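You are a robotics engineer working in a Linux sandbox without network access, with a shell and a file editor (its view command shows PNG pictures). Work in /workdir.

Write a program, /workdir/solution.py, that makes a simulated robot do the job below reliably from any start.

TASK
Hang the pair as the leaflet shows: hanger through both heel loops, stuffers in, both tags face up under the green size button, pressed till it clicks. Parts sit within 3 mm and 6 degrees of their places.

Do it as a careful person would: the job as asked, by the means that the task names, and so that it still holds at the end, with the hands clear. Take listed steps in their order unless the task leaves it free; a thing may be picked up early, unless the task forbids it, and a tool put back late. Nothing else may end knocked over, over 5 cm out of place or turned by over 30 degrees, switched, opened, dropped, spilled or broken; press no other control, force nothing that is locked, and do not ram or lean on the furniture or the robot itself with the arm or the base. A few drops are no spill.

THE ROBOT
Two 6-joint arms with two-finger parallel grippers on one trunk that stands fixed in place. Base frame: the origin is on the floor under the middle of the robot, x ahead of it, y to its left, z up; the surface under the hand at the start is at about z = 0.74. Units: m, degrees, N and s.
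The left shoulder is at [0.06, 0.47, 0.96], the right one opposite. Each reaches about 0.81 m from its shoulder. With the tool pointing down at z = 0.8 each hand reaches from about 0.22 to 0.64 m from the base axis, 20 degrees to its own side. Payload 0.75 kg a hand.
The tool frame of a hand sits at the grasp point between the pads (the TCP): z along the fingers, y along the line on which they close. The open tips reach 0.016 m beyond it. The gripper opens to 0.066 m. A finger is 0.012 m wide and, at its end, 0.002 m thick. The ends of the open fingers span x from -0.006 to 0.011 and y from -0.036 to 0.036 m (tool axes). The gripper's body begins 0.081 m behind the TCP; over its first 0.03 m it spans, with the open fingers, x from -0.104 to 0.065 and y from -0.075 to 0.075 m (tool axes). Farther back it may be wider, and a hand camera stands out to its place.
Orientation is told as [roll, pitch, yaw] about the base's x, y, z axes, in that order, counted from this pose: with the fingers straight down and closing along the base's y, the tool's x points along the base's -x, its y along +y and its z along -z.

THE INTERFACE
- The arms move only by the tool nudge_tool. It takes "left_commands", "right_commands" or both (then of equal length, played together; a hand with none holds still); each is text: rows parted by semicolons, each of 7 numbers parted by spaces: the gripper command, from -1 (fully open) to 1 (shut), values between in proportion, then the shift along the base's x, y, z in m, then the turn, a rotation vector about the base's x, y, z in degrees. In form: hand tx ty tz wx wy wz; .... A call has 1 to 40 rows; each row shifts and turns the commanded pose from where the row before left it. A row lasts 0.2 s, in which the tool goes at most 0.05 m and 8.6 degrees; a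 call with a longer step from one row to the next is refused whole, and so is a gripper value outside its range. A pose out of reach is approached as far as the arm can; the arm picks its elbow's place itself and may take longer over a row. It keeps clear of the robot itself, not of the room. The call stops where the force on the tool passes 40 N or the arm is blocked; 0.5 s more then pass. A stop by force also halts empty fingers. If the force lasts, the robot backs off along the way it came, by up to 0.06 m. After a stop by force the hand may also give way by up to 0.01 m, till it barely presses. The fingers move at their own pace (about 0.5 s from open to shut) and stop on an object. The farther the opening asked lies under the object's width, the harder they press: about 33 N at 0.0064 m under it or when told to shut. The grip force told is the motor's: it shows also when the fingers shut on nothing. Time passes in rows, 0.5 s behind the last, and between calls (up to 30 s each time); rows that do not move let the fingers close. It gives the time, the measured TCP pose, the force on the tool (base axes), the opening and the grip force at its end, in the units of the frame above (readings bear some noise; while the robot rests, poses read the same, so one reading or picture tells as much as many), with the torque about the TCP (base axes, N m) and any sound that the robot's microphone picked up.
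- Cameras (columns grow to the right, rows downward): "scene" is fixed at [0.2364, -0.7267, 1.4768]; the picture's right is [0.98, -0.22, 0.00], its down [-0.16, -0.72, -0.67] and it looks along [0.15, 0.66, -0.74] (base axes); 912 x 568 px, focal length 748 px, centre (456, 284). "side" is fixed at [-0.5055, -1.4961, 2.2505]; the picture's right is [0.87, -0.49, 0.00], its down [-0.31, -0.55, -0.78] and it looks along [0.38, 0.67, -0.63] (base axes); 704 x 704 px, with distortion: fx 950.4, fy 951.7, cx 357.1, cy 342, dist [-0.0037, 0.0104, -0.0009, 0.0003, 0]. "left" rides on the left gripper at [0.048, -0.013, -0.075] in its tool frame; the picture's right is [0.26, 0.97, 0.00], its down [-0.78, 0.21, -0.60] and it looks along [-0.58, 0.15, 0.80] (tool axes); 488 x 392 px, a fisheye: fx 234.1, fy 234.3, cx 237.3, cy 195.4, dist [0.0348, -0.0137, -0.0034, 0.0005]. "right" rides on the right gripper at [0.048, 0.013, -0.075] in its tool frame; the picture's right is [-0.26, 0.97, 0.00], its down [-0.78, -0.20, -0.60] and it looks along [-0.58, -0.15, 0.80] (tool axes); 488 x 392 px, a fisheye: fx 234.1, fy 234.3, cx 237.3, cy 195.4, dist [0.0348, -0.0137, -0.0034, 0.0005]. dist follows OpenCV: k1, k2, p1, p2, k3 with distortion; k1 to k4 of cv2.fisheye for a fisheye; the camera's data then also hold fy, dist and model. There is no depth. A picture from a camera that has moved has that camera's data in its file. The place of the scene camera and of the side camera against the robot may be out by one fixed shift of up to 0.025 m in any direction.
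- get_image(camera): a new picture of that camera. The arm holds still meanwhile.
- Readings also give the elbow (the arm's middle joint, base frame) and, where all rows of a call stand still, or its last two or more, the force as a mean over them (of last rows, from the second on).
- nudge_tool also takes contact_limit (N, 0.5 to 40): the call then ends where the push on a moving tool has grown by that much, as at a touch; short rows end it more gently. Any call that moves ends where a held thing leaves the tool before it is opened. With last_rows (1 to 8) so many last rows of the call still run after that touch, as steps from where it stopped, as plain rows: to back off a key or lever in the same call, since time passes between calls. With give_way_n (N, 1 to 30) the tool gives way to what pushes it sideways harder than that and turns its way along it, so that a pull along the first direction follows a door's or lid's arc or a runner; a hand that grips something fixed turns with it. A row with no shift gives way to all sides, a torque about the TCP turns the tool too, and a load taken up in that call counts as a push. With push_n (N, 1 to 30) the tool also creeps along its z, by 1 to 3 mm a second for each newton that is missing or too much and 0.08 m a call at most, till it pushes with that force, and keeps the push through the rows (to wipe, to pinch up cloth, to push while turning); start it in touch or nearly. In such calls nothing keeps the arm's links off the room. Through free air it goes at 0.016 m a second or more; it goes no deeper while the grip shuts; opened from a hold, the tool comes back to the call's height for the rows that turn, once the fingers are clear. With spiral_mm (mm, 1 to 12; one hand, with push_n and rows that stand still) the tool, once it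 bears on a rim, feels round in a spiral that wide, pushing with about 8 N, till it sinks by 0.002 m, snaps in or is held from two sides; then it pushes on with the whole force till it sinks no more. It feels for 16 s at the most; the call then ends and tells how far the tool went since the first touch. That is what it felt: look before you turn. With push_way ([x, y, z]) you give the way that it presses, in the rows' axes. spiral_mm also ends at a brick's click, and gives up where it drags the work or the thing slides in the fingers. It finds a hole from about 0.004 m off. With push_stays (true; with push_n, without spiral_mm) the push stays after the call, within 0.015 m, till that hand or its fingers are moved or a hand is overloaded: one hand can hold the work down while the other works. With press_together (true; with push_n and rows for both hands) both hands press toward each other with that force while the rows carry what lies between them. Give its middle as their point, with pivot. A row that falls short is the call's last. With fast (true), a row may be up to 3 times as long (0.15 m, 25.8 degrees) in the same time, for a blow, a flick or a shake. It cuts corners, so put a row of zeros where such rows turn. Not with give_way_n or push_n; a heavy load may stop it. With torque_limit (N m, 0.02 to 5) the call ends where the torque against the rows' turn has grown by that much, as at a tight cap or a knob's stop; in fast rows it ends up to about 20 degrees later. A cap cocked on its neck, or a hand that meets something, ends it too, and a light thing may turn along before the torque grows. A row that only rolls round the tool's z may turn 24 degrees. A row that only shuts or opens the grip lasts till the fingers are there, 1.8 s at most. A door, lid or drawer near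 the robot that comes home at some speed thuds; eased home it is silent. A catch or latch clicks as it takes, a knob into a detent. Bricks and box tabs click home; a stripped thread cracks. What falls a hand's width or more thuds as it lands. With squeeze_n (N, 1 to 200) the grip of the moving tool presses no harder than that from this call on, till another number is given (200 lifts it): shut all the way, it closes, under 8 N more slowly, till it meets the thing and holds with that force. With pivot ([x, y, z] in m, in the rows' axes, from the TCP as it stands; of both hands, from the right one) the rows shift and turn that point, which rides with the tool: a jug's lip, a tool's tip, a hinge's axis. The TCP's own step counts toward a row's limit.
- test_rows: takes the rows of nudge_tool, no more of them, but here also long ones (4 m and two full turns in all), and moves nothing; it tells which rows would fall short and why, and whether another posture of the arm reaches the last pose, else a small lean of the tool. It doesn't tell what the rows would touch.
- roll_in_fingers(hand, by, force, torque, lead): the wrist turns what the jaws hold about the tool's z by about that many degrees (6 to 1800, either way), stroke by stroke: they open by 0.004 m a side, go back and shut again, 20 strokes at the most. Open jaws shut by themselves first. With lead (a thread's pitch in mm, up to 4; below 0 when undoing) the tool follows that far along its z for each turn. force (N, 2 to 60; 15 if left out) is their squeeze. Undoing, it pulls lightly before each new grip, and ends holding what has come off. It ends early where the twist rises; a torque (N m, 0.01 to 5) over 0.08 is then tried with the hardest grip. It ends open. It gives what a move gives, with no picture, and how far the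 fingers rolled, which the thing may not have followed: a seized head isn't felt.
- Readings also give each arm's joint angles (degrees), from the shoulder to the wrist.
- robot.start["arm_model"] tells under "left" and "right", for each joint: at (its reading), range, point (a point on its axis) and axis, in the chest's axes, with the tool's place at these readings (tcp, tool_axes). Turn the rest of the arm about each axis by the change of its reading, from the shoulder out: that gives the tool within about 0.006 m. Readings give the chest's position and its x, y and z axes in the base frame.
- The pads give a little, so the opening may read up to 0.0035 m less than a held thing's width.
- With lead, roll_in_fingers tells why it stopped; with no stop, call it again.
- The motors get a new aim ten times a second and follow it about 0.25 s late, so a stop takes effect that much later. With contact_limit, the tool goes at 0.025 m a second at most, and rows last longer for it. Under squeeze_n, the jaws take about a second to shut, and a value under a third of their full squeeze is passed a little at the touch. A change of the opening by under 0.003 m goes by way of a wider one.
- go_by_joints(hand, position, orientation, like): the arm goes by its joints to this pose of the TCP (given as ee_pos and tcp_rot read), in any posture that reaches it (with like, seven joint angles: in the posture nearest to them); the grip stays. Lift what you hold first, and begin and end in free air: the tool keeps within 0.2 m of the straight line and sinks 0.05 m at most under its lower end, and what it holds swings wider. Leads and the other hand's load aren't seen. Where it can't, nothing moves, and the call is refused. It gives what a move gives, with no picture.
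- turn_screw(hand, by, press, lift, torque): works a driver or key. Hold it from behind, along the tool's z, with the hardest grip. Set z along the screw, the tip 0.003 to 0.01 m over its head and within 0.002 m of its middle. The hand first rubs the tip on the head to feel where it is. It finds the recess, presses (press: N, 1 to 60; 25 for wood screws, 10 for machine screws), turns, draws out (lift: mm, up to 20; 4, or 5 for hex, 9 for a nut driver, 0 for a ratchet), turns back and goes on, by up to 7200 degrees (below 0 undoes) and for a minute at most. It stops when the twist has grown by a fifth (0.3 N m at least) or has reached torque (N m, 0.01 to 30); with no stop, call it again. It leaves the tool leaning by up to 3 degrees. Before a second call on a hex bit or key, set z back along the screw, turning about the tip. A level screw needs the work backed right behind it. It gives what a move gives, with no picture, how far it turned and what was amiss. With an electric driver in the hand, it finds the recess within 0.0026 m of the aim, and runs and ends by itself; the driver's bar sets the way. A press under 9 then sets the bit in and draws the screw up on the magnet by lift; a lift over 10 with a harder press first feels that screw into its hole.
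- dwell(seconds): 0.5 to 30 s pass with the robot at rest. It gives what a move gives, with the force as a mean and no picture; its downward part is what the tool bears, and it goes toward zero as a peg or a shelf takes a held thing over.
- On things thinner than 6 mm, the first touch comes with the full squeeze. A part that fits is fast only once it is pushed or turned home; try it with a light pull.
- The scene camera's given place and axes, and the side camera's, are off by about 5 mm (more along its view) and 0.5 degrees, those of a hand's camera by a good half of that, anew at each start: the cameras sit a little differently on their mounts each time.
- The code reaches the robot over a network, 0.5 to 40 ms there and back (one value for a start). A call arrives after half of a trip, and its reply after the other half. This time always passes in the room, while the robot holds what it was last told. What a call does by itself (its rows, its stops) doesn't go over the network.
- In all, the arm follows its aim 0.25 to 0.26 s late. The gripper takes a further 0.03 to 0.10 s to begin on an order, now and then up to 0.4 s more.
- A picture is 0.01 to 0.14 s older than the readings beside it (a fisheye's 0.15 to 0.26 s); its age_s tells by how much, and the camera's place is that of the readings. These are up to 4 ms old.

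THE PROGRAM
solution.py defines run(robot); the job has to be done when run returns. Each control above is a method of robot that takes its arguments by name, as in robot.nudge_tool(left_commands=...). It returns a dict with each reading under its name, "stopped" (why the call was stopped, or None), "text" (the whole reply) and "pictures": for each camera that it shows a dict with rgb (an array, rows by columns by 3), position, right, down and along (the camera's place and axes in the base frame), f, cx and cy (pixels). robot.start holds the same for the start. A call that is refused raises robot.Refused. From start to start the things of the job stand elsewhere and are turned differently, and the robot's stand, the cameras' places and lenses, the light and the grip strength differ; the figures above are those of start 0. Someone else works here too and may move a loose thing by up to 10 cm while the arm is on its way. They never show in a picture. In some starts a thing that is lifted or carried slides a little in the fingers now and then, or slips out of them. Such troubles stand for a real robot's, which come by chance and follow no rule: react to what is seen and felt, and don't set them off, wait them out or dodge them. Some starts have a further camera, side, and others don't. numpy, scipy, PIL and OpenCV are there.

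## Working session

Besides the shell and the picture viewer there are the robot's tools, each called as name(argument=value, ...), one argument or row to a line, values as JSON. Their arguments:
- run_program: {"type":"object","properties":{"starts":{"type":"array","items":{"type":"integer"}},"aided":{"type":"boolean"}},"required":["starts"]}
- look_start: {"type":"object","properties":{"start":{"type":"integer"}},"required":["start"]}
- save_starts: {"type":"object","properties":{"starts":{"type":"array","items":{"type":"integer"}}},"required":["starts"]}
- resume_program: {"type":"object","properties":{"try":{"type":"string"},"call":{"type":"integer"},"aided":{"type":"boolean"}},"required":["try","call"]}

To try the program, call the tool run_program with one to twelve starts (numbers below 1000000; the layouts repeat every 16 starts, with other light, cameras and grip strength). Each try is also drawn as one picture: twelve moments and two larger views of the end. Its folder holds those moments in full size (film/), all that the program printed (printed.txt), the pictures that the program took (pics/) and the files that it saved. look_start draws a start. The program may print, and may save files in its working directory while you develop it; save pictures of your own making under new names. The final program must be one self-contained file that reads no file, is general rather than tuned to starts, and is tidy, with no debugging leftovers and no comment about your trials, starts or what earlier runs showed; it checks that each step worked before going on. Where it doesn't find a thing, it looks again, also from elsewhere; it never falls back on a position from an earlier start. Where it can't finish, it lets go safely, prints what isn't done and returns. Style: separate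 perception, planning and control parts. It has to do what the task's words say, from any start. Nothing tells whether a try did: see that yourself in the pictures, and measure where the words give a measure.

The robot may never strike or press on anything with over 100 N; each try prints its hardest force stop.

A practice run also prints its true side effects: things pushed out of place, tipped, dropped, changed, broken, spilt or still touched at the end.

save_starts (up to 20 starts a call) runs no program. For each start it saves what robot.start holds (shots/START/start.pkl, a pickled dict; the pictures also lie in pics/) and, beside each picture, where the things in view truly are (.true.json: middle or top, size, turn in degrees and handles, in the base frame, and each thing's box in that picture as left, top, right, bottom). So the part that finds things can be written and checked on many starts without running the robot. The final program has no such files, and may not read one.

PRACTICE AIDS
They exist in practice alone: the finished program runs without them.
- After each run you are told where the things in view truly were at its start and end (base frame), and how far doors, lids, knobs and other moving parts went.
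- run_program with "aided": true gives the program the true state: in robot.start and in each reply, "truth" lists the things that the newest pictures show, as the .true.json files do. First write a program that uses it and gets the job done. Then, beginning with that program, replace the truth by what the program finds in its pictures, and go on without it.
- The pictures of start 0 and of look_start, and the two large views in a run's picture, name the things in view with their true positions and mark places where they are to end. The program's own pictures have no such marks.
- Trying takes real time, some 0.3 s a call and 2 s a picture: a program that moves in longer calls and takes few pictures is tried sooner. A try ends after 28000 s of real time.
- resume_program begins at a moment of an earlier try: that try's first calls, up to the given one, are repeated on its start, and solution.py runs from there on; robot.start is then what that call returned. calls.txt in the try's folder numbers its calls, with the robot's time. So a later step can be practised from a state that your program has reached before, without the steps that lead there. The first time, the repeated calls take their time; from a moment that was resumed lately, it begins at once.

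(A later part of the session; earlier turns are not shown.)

View /workdir/v/m.png

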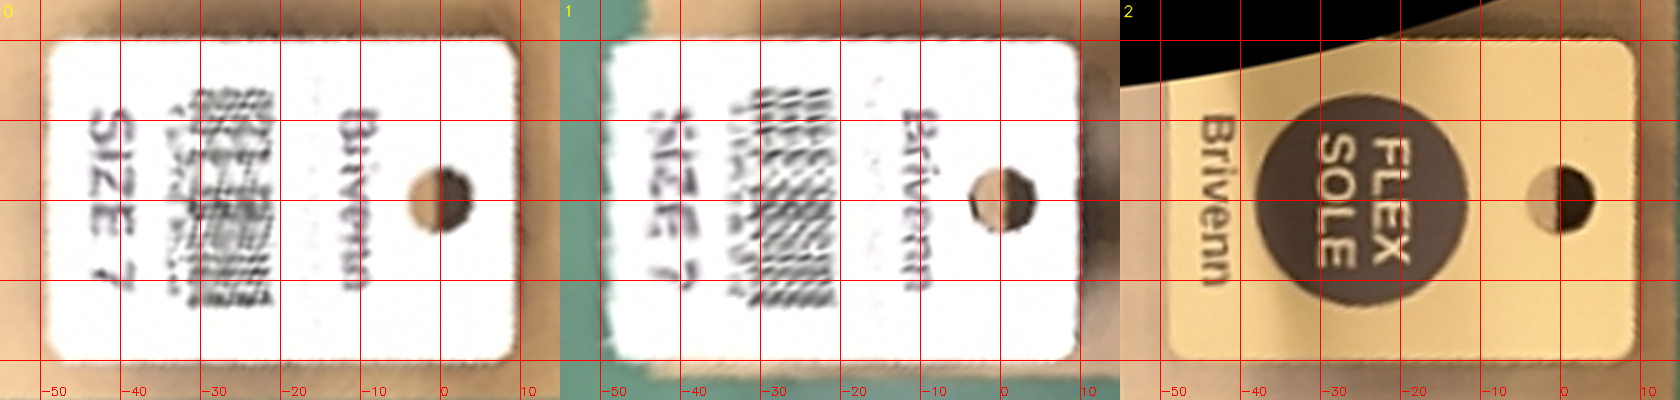

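View /workdir/v/top.png

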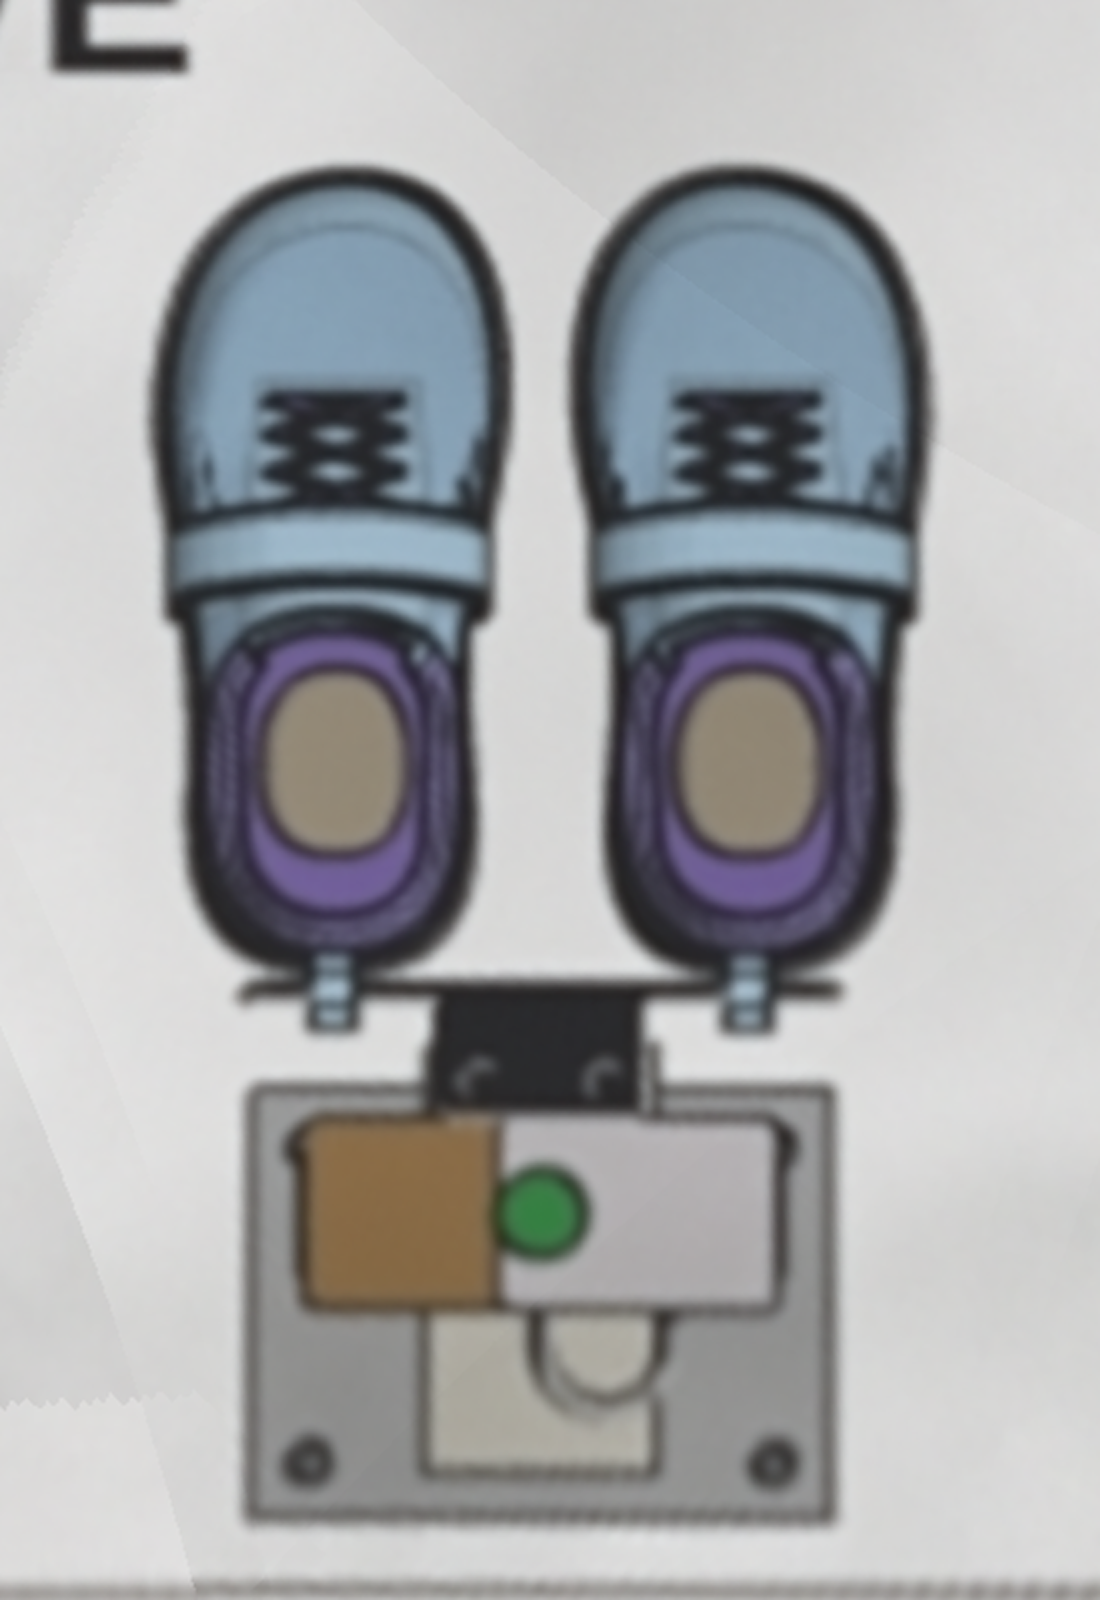

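```bash
cd /workdir && ls . src dev v runs && cat src/00_head.py src/20_mesh.py
```

```text
.:
dev
pics
runs
shots
solution.py
src
start0
v

dev:
aerr.py
ba.py
e1.py
e2.py
e3.py
e4.py
e5.py
exlib.py
fall.py
fing.py
fjig.py
frest.py
fshoe.py
fshoe2.py
leaf.py
lib.py
mont.py
plot.py
shapes.py
t1.py

runs:
002_start5
003_start0
004_start0
005_start0
006_start1
006_start4
006_start6
007_start0

src:
00_head.py
20_mesh.py
30_camera.py

v:
a.png
layouts.txt
leaf2.png
leaf_big.png
leaf_rect.png
m.png
m1.png
m2.png
rest.pkl
sc0.png
sc1.png
sc2.png
sc3.png
shoe0.pkl
shoe1.pkl
shoe2.pkl
shoe3.pkl
top.png
"""Hang a pair of trainers on a studded hanger, as the leaflet shows.

The file has four parts: models (arm, parts), perception (edge fitting into one Gaussian
estimate of arms, cameras and things), planning (grasps, relays, paths) and control (moves,
visual servoing, the steps of the job).  Lengths are in metres and angles in radians, except
in the shapes of the parts (millimetres) and where a name or comment says degrees.
"""
import os

os.environ.setdefault("OMP_NUM_THREADS", "1")
os.environ.setdefault("OPENBLAS_NUM_THREADS", "1")

import itertools
import math
from dataclasses import dataclass, field

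import cv2
import numpy as np
from scipy.spatial.transform import Rotation

MM = 0.001
DEG = math.pi / 180
TABLE_Z = 0.74
HANDS = ("left", "right")
UP = np.array([0.0, 0.0, 1.0])


# ======================================================================================
# Geometry
# ======================================================================================

def rot(vector):
    """Rotation matrix of a rotation vector."""
    return cv2.Rodrigues(np.asarray(vector, float))[0]


def rotvec(matrix):
    return Rotation.from_matrix(matrix).as_rotvec()


def rot_x(a):
    c, s = math.cos(a), math.sin(a)
    return np.array([[1, 0, 0], [0, c, -s], [0, s, c]])


def rot_y(a):
    c, s = math.cos(a), math.sin(a)
    return np.array([[c, 0, s], [0, 1, 0], [-s, 0, c]])


def rot_z(a):
    c, s = math.cos(a), math.sin(a)
    return np.array([[c, -s, 0], [s, c, 0], [0, 0, 1]])


def frame(position=(0, 0, 0), rotation=None):
    pose = np.eye(4)
    pose[:3, 3] = position
    if rotation is not None:
        pose[:3, :3] = rotation
    return pose


def flat(x, y, z=0.0, yaw=0.0):
    """A level pose."""
    return frame((x, y, z), rot_z(yaw))


def inverse(pose):
    return frame(-pose[:3, :3].T @ pose[:3, 3], pose[:3, :3].T)


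def apply(pose, points):
    return np.asarray(points) @ pose[:3, :3].T + pose[:3, 3]


def shifted(pose, shift):
    return frame(pose[:3, 3] + shift, pose[:3, :3])


def raised(pose, height):
    return shifted(pose, UP * height)


def twisted(pose, twist):
    """The pose shifted by twist[:3] and turned about its own origin by twist[3:]."""
    return frame(pose[:3, 3] + twist[:3], rot(twist[3:]) @ pose[:3, :3])


def twist_between(start, end):
    return np.r_[end[:3, 3] - start[:3, 3], rotvec(end[:3, :3] @ start[:3, :3].T)]


def yaw_of(pose):
    return math.atan2(pose[1, 0], pose[0, 0])


def tilt_of(pose):
    return math.acos(min(1.0, max(-1.0, pose[2, 2])))


def wrap(angle, period=2 * math.pi):
    return (angle + period / 2) % period - period / 2


def unit(vectors):
    return vectors / (np.linalg.norm(vectors, axis=-1, keepdims=True) + 1e-12)


def skew(v):
    return np.array([[0, -v[2], v[1]], [v[2], 0, -v[0]], [-v[1], v[0], 0]])


def lever(offset):
    """Maps a twist about one point to the same motion told about a point `offset` away."""
    matrix = np.eye(6)
    matrix[:3, 3:] = -skew(offset)
    return matrix


def orthonormal(matrix):
    u, _, vt = np.linalg.svd(matrix)
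    return u @ vt


# ======================================================================================
# Models: meshes
# ======================================================================================

# Colours of the materials; only the contrasts between them are used.
PALETTE = {
    "table": (72, 122, 98), "white": (232, 230, 222), "metal": (196, 198, 204),
    "blue": (36, 72, 118), "black": (48, 47, 50), "wood": (178, 136, 92),
    "kraft": (226, 188, 122), "print": (112, 92, 78), "cloth": (150, 182, 212),
    "purple": (128, 98, 176), "lining": (66, 44, 108), "sole": (196, 190, 200),
    "pulp": (150, 140, 126), "green": (36, 108, 56), "yellow": (220, 186, 50),
    "red": (190, 46, 56), "steel": (146, 146, 142), "unknown": (0, 0, 0),
}
MATERIAL = {name: index for index, name in enumerate(PALETTE)}


class Mesh:
    """Triangles with materials, joined from lofts given in millimetres."""

    def __init__(self, lofts):
        starts = np.cumsum([0] + [len(v) for v, _, _ in lofts])
        self.vertices = np.vstack([v for v, _, _ in lofts]) * MM
        self.faces = np.vstack([f + s for (_, f, _), s in zip(lofts, starts)])
        self.materials = np.concatenate([m for _, _, m in lofts])
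        a, b, c = self.vertices[self.faces].transpose(1, 0, 2)
        self.normals = unit(np.cross(b - a, c - a))
        self.offsets = np.sum(self.normals * a, axis=1)
        pairs = np.sort(self.faces[:, [0, 1, 1, 2, 2, 0]].reshape(-1, 2), axis=1)
        order = np.lexsort(pairs.T)
        self.edges = pairs[order[::2]]
        self.edge_faces = order.reshape(-1, 2) // 3
        one, other = self.edge_faces.T
        crease = np.sum(self.normals[one] * self.normals[other], axis=1) < 0.5
        self.marked = crease | (self.materials[one] != self.materials[other])
        self.centre = (self.vertices.min(0) + self.vertices.max(0)) / 2
        self.radius = np.linalg.norm(self.vertices - self.centre, axis=1).max()


def loft(rings, material, capped=True):
    """Closed surface through rings of points.  The material is one name, or one entry for
    each of first cap, bands and last cap: a name, or a list of names round the ring.  Without
    caps the last ring joins the first."""
    rings = np.asarray(rings, float)
    count, size = rings.shape[:2]
    vertices = rings.reshape(-1, 3)
    here, ahead = np.arange(size), (np.arange(size) + 1) % size
    strips = []
    for k in range(count - 1 if capped else count):
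        low, high = k * size, (k + 1) % count * size
        strips.append(np.r_[np.c_[low + here, low + ahead, high + ahead],
                            np.c_[low + here, high + ahead, high + here]])
    if capped:
        vertices = np.vstack([vertices, rings[0].mean(0), rings[-1].mean(0)])
        hub, last = np.full(size, count * size), (count - 1) * size
        strips = [np.c_[hub, ahead, here]] + strips + [np.c_[hub + 1, last + here, last + ahead]]
    names = [material] * len(strips) if isinstance(material, str) else material
    materials = [np.resize([MATERIAL[m] for m in np.atleast_1d(name)], len(strip))
                 for name, strip in zip(names, strips)]
    faces = np.vstack(strips)
    if np.linalg.det(vertices[faces]).sum() < 0:
        faces = faces[:, ::-1]
    return vertices, faces, np.concatenate(materials)


def level(outline, z):
    outline = np.asarray(outline, float)
    return np.c_[outline, np.full(len(outline), z)]


def prism(outline, bottom, top, material):
    return loft([level(outline, bottom), level(outline, top)], material)


def pierced(outline, hole, bottom, top, material):
    """A plate with a hole; the two outlines have their points in matching order."""
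    rings = [level(hole, bottom), level(outline, bottom), level(outline, top), level(hole, top)]
    return loft(rings, material, capped=False)


def box(x0, x1, y0, y1, bottom, top, material):
    return prism([(x0, y0), (x1, y0), (x1, y1), (x0, y1)], bottom, top, material)


def oval(x, y, half_x, half_y=None, power=2.0, size=16):
    angles = (np.arange(size) + 0.5) * 2 * math.pi / size
    round_ = np.c_[np.cos(angles), np.sin(angles)]
    shape = np.sign(round_) * np.abs(round_) ** (2 / power)
    outward = 2 / (1 + math.cos(math.pi / size))
    return shape * (half_x, half_y or half_x) * outward + (x, y)


def turned(x, y, profile, material, size=16):
    """Body of revolution from (radius, height) pairs."""
    return loft([level(oval(x, y, radius, size=size), z) for radius, z in profile], material)


def tube(path, radius, material, across=UP, size=8):
    path = np.asarray(path, float)
    along = unit(np.gradient(path, axis=0))
    side = unit(np.cross(along, across))
    section = oval(0, 0, radius, size=size)
    rings = (path[:, None] + section[:, :1] * side[:, None]
             + section[:, 1:] * np.cross(along, side)[:, None])
    return loft(rings, material)


def mirrored(half):
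    """A whole outline from its half on the side of positive y."""
    return list(half) + [(x, -y) for x, y in reversed(half)]
```

```bash
cd /workdir && cat src/30_camera.py && cat dev/lib.py dev/shapes.py
```

```text
# ======================================================================================
# Perception: pictures and the edges of models in them
# ======================================================================================

def shade_features(rgb):
    """Log brightness (weighted down, as shading changes it) and two log colour ratios."""
    logs = np.log(np.asarray(rgb, np.float32) + 14)
    return logs @ np.float32([[0.13, 0.71, -0.41], [0.19, -0.71, -0.41], [0.07, 0.0, 0.82]])


PALETTE_FEATURES = shade_features(list(PALETTE.values()))


class Picture:
    """An image with its lens model; points are given in the camera's frame."""

    def __init__(self, data):
        self.rgb = np.ascontiguousarray(data["rgb"])
        self.smooth = cv2.GaussianBlur(self.rgb.astype(np.float32), (0, 0), 0.6)
        self.features = shade_features(self.smooth)
        self.height, self.width = self.rgb.shape[:2]
        self.focal = np.array([data["f"], data.get("fy", data["f"])])
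        self.centre = np.array([data["cx"], data["cy"]])
        self.fisheye = data.get("model") == "fisheye"
        self.dist = np.array(data.get("dist", np.zeros(5)), float)
        axes = np.array([data["right"], data["down"], data["along"]], float).T
        self.told_pose = frame(data["position"], orthonormal(axes))

    def _bend(self, angle):
        k, square = self.dist, angle * angle
        return 1 + square * (k[0] + square * (k[1] + square * (k[2] + square * k[3])))

    def _distort(self, plane):
        (x, y), k = plane.T, self.dist
        square = x * x + y * y
        gain = 1 + square * (k[0] + square * (k[1] + square * k[4]))
        return np.c_[x * gain + 2 * k[2] * x * y + k[3] * (square + 2 * x * x),
                     y * gain + k[2] * (square + 2 * y * y) + 2 * k[3] * x * y]

    def project(self, points):
        if self.fisheye:
            radius = np.hypot(points[:, 0], points[:, 1]) + 1e-12
            angle = np.minimum(np.arctan2(radius, points[:, 2]), 1.5)
            plane = points[:, :2] * (angle * self._bend(angle) / radius)[:, None]
        else:
            plane = points[:, :2] / np.maximum(points[:, 2:], 1e-3)
            plane = self._distort(np.clip(plane, -1.5, 1.5))
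        return plane * self.focal + self.centre

    def rays(self, pixels):
        bent = (np.asarray(pixels, float) - self.centre) / self.focal
        if self.fisheye:
            radius = np.hypot(bent[:, 0], bent[:, 1]) + 1e-12
            angle = radius
            for _ in range(4):
                angle = radius / self._bend(angle)
            return np.c_[bent * (np.sin(angle) / radius)[:, None], np.cos(angle)]
        plane = bent
        for _ in range(3):
            plane = plane + bent - self._distort(plane)
        return unit(np.c_[plane, np.ones(len(plane))])

    def shows(self, pixels, margin=4):
        inside = np.all((pixels > margin) & (pixels < (self.width - margin, self.height - margin)), 1)
        if self.fisheye:
            inside &= np.linalg.norm(pixels - self.centre, axis=1) < 1.03 * self.focal[0] - margin
        return inside

    def colours(self, pixels):
        """Colours at a 2-D array of pixel places."""
        return cv2.remap(self.smooth, np.float32(pixels), None, cv2.INTER_LINEAR,
                         borderMode=cv2.BORDER_REPLICATE)


def cast(rays, bodies, ground):
    """Depth and material that rays from the camera meet.  Bodies are (mesh, pose) in the
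    camera's frame, ground is the pose of the table's plane."""
    slope = rays @ ground[:3, 2]
    depth = np.where(slope < -0.05, (ground[:3, 3] @ ground[:3, 2]) / np.minimum(slope, -0.05), 9.0)
    material = np.where(depth < 9.0, MATERIAL["table"], MATERIAL["unknown"])
    for mesh, pose in bodies:
        centre = apply(pose, mesh.centre)
        near = np.flatnonzero(centre @ centre - np.maximum(rays @ centre, 0) ** 2 < mesh.radius ** 2)
        eye = inverse(pose)[:3, 3]
        heights = mesh.normals @ eye - mesh.offsets
        front = np.flatnonzero(heights > 1e-7)
        if not len(near) or not len(front):
            continue
        corners = (mesh.vertices - eye)[mesh.faces[front]]
        walls = np.float32(unit(np.cross(np.roll(corners, -1, axis=1), corners)).transpose(1, 2, 0))
        for chunk in np.array_split(near, 1 + len(near) * len(front) // 60000):
            local = np.float32(rays[chunk] @ pose[:3, :3])
            inside = np.minimum(np.minimum(local @ walls[0], local @ walls[1]), local @ walls[2])
            ray, face = np.divmod(np.flatnonzero(inside > -1e-7), len(front))
            face = front[face]
            reach = heights[face] / np.maximum(-np.sum(local[ray] * mesh.normals[face], 1), 1e-9)
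            order = np.argsort(-reach)
            ray, face, reach = chunk[ray[order]], face[order], reach[order]
            closer = reach < depth[ray]
            depth[ray[closer]] = reach[closer]
            material[ray[closer]] = mesh.materials[face[closer]]
    return depth, material


class Outline:
    """Points along the edges of one body that should show as a change of material."""

    def __init__(self, picture, body, bodies, ground, spacing=3.0, most=260):
        mesh, pose = body
        front = mesh.normals @ inverse(pose)[:3, 3] > mesh.offsets
        one, other = front[mesh.edge_faces.T]
        edges = mesh.edges[(one != other) | (mesh.marked & one)]
        ends = apply(pose, mesh.vertices)[edges]
        lengths = np.linalg.norm(np.diff(unit(ends), axis=1)[:, 0], axis=1) * picture.focal[0]
        run = np.cumsum(lengths)
        marks = np.arange(0.3, run[-1], max(spacing, run[-1] / (5 * most)))
        index = np.searchsorted(run, marks)
        share = (1 - (run[index] - marks) / lengths[index])[:, None]
        points = ends[index, 0] * (1 - share) + ends[index, 1] * share
        pixels = picture.project(points)
        keep = np.flatnonzero(picture.shows(pixels))
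        along = unit(ends[index, 1] - ends[index, 0])
        normals = unit(picture.project(points + 1e-4 * along) - pixels) @ [[0, 1], [-1, 0]]
        depth, _ = cast(unit(points[keep]), bodies, ground)
        keep = keep[depth > np.linalg.norm(points[keep], axis=1) - 0.7 * MM]
        sides = np.vstack([pixels[keep] - 1.3 * normals[keep], pixels[keep] + 1.3 * normals[keep]])
        pairs = cast(picture.rays(sides), bodies, ground)[1].reshape(2, -1).T
        useful = np.flatnonzero((pairs[:, 0] != pairs[:, 1]) & np.all(pairs != MATERIAL["unknown"], 1))
        if len(useful) > most:
            useful = useful[np.linspace(0, len(useful) - 1, most).astype(int)]
        keep = keep[useful]
        self.picture, self.pairs = picture, pairs[useful]
        self.edges, self.share = edges[index[keep]], share[keep]
        self.points = apply(inverse(pose), points[keep])
        self.pixels, self.normals = pixels[keep], normals[keep]
        self.offsets = self.strengths = None

    def __len__(self):
        return len(self.points)

    def scan(self, reach):
        """Finds, across each edge, how well every place matches the expected contrast."""
        steps = np.arange(-reach - 2, reach + 3)
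        lines = self.pixels[:, None] + steps[:, None] * self.normals[:, None]
        along = 0.8 * (self.normals @ [[0, 1], [-1, 0]])[:, None]
        colours = (self.picture.colours(lines - along) + self.picture.colours(lines + along)) / 2
        features = shade_features(colours)
        change = features[:, 2:] - features[:, :-2]
        expected = PALETTE_FEATURES[self.pairs[:, 1]] - PALETTE_FEATURES[self.pairs[:, 0]]
        size = np.linalg.norm(expected, axis=1)[:, None]
        match = np.maximum(np.sum(change * unit(expected)[:, None], axis=2), 0)
        agreement = match / (np.linalg.norm(change, axis=2) + 1e-6)
        quality = (agreement ** 2 * np.tanh(match / (0.03 + 0.25 * size)))[:, 1:-1]
        slope = np.linalg.norm(colours[:, 2:] - colours[:, :-2], axis=2)
        before, peak, after = slope[:, :-2], slope[:, 1:-1], slope[:, 2:]
        crest = (peak >= before) & (peak > after)
        self.offsets = steps[2:-2] + np.where(
            crest, 0.5 * (after - before) / np.maximum(2 * peak - before - after, 1e-6), 0)
        self.strengths = quality * crest
        return self

    def moved(self, pose):
        """How far each point has gone across its edge with the body at this pose."""
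        return np.sum((self.picture.project(apply(pose, self.points)) - self.pixels) * self.normals, 1)

    def matches(self, pose, width):
        """Misfit in pixels of each point to its likeliest edge, and the weight of that."""
        gaps = self.offsets - self.moved(pose)[:, None]
        weights = self.strengths * np.exp(-0.5 * (gaps / width) ** 2)
        best = np.argmax(weights, axis=1)[:, None]
        return np.take_along_axis(gaps, best, 1)[:, 0], np.take_along_axis(weights, best, 1)[:, 0]

    def gradient(self, pose):
        """Pixels across each edge for a twist of the body about the camera's centre."""
        points = apply(pose, self.points)
        base = self.picture.project(points)
        across = np.array([np.sum((self.picture.project(points + 1e-5 * axis) - base) * self.normals, 1)
                           for axis in np.eye(3)]).T / 1e-5
        return np.c_[across, np.cross(points, across)]

    def shift_scores(self, reach):
        """Summed edge match of the outline for every shift in the picture up to reach."""
        grid = np.arange(-reach, reach + 1, dtype=np.float32)
        u, v = np.meshgrid(grid, grid)
        total = np.zeros_like(u)
        stride = max(1, len(self) // 130)
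        for pixel, normal, pair in zip(self.pixels[::stride], self.normals[::stride], self.pairs[::stride]):
            size = (2 * reach + 1, 2 * reach + 1)
            a, b = (cv2.getRectSubPix(self.picture.features, size, tuple(map(float, pixel + s * normal)))
                    for s in (-1.5, 1.5))
            expected = PALETTE_FEATURES[pair[1]] - PALETTE_FEATURES[pair[0]]
            change = b - a
            match = np.maximum(change @ unit(expected), 0)
            agreement = match * match / (np.einsum("ijk,ijk->ij", change, change) + 1e-9)
            total += agreement * np.tanh(match / (0.04 + 0.3 * np.linalg.norm(expected))) * stride
        return total


import sys,glob,os
ROOT='/workdir'
def load(upto='99'):
    g={'__name__':'sol'}
    import types; m=types.ModuleType('sol'); sys.modules['sol']=m
    for f in sorted(glob.glob(ROOT+'/src/*.py')):
        if os.path.basename(f)[:2]<=upto: exec(compile(open(f).read(),f,'exec'),m.__dict__)
    return m
from ba import *
FINGER=[[15.3,-1.4,8.6,0.0,1.5],[-37.8,-20.7,19.2,5.4,24.5],[-45.6,-23.6,25.5,6.2,25.5],[-48.6,-24.7,28.2,6.5,25.5],[-52.5,-26.1,29.4,6.9,25.5],[-56.5,-27.5,28.9,7.3,25.5],[-60.4,-29.0,26.1,7.7,25.5]]
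def finger(side,mat='black',grow=0):
    rings=[[(x0-grow,side*(y0-grow),z),(x1+grow,side*(y0-grow),z),(x1+grow,side*(y1+grow),z),(x0-grow,side*(y1+grow),z)] for z,x0,x1,y0,y1 in FINGER]
    return Mesh([loft(rings,mat),box(-24,26,side*3,side*26,-90,-53,'unknown')])
def withfingers(views):
    """fit mount once per camera, attach masks"""
    import fing
    mounts={}
    for h in set(v.cam for v in views):
        if h not in HANDS: continue
        vs=[View(v.d,v.d['pictures'][h],(0.003,0.004),h) for v in views if v.cam==h][:6]
        for v in vs:
            v.pose=inverse(toolpose(v.d,h))@v.pose; v.prior=v.pose.copy(); v.ground=frame((0,0,0.3),rot_x(math.pi)@rot_y(0.3)); v.key=h
        F=[finger(-1),finger(1)]
        solve(vs,lambda P,v:[(m,frame((0,s*v.d[h+'_finger_gap']/2,0))) for m,s in zip(F,(-1,1))],{},{},(10,8,5,3,2,1),verbose=False,most=150)
        mounts[h]=vs[0].pose
    M=[finger(-1,'unknown',.5),finger(1,'unknown',.5)]
    for v in views:
        if v.cam in mounts:
            v.mount=mounts[v.cam]
            v.extra=[(m,inverse(v.mount)@frame((0,s*v.d[v.cam+'_finger_gap']/2,0))) for m,s in zip(M,(-1,1))]
    return views
def load(run,*tags): return withfingers([View(d,p) for t in tags for d,p in pics(run,t)])
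JIG=dict(bx0=-92.,bx1=-2.,by=60.,bz=6.,cx0=-70.,cx1=-22.,cy=20.,dx0=-82.,dx1=8.,dy=24.,dz0=62.,dz1=70.,wx0=-42.,wx1=-14.,wy0=24.,wy1=53.,wz0=62.,wz1=74.,py=13.,pr=2.6,pz=78.,pt=81.,ptr=1.)
def jig(P):
    g=type('o',(),P)
    L=[box(g.bx0,g.bx1,-g.by,g.by,0,g.bz,'metal'),box(g.cx0,g.cx1,-g.cy,g.cy,g.bz,g.dz0,'blue'),box(g.dx0,g.dx1,-g.dy,g.dy,g.dz0,g.dz1,'white')]
    for s in (-1,1):
        L+=[box(g.wx0,g.wx1,s*g.wy0,s*g.wy1,g.wz0,g.wz1,'white'),turned(0,s*g.py,[(g.pr,g.dz1+.01),(g.pr,g.pz),(g.ptr,g.pt)],'steel',10)]
    return Mesh(L)
def holed(corners,x,y,r,size=12):
    c=np.array(corners,float)-(x,y); a=np.arctan2(c[:,1],c[:,0]); return corners,np.c_[np.cos(a),np.sin(a)]*r+(x,y)
HANGER=dict(t=3.,bx=18.,bz=2.,br=2.,by=60.,tipz=6.,fx=17.,w=21.,sx=-4.,nx=-14.,nw=8.,ex=-37.,px=-42.,pw=2.,hy=13.,hr=3.5,stx=-28.,sr=3.5,sz=14.,st=19.,str=1.5,kx=-57.,kr=13.,kt=1.8,kz=1.8,ke=-52.)
def hanger(P):
    g=type('o',(),P); L=[]
    for s in (-1,1):
        o=np.array([(g.fx,0),(g.fx,g.hy),(g.fx,g.w),(8,g.w),(3,g.w),(g.sx,g.w),((2*g.sx+g.nx)/3,(2*g.w+g.nw)/3),((g.sx+2*g.nx)/3,(g.w+2*g.nw)/3),(g.nx,g.nw),(g.nx,0),(-3.5,0),(3.5,0)])
        L.append(pierced(o*(1,s),np.roll(oval(0,g.hy,g.hr,size=12),1,0)*(1,s),0,g.t,'black'))
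        L.append(turned(g.bx,s*g.by,[(g.br,g.bz-g.br*.7),(g.br,g.tipz)],'black',8))
    L.append(prism(mirrored([(g.nx,g.nw),(g.ex,g.nw),(g.px,g.pw)]),0,g.t,'black'))
    L.append(tube([(g.bx,-g.by,g.bz),(g.bx,g.by,g.bz)],g.br,'black'))
    L.append(turned(g.stx,0,[(g.sr,g.t),(g.sr,g.sz),(g.str,g.st)],'black',10))
    path=[(g.px+1,0)]+[(g.kx-g.kr*math.sin(a),-g.kr+g.kr*math.cos(a)) for a in np.linspace(0,math.pi,9)]+[(g.ke,-2*g.kr)]
    L.append(tube(level(path,g.kz),g.kt,'black',size=6))
    return Mesh(L)
TAG=dict(x0=-49.,x1=9.,w=20.,cr=3.,hr=4.5,dx=-22.,dr=12.,tt=1.)
def tag(P,mat):
    g=type('o',(),P); c=g.cr
    half=[(g.x1,4),(g.x1,g.w-c),(g.x1-c,g.w),(0,g.w),(-12,g.w),(g.x0+c,g.w),(g.x0,g.w-c)]
    L=[pierced(mirrored(half),oval(0,0,g.hr,size=14),0,g.tt,mat)]
    if mat=='kraft': L.append(prism(oval(g.dx,0,g.dr,size=20),g.tt,g.tt+.05,'print'))
    return Mesh(L)
REST=dict(rx=40.,ry=130.,rz=5.,pw=8.,px=22.,pz=22.,sx0=-40.,sx1=33.,sw=7.,tx0=25.,tw=20.)
def rest(P):
    g=type('o',(),P)
    return Mesh([box(-g.rx,g.rx,-g.ry,g.ry,0,g.rz,'wood')]+[box(-g.px,g.px,y-g.pw,y+g.pw,g.rz,g.pz,'wood') for y in (-35,-100)]+[box(g.sx0,g.sx1,65-g.sw,65+g.sw,g.rz,g.pz,'wood'),box(g.tx0,g.sx1,65-g.tw,65+g.tw,g.rz,g.pz,'wood')])
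def button(P,mat):
    g=type('o',(),P)
    return Mesh([turned(0,0,[(g.r0,0),(g.r1,g.z1),(g.r2,g.z2)],mat,16)])
def pre(P,p): return {p+k:v for k,v in P.items()}
def sub(P,p): return {k[len(p):]:v for k,v in P.items() if k.startswith(p)}
```

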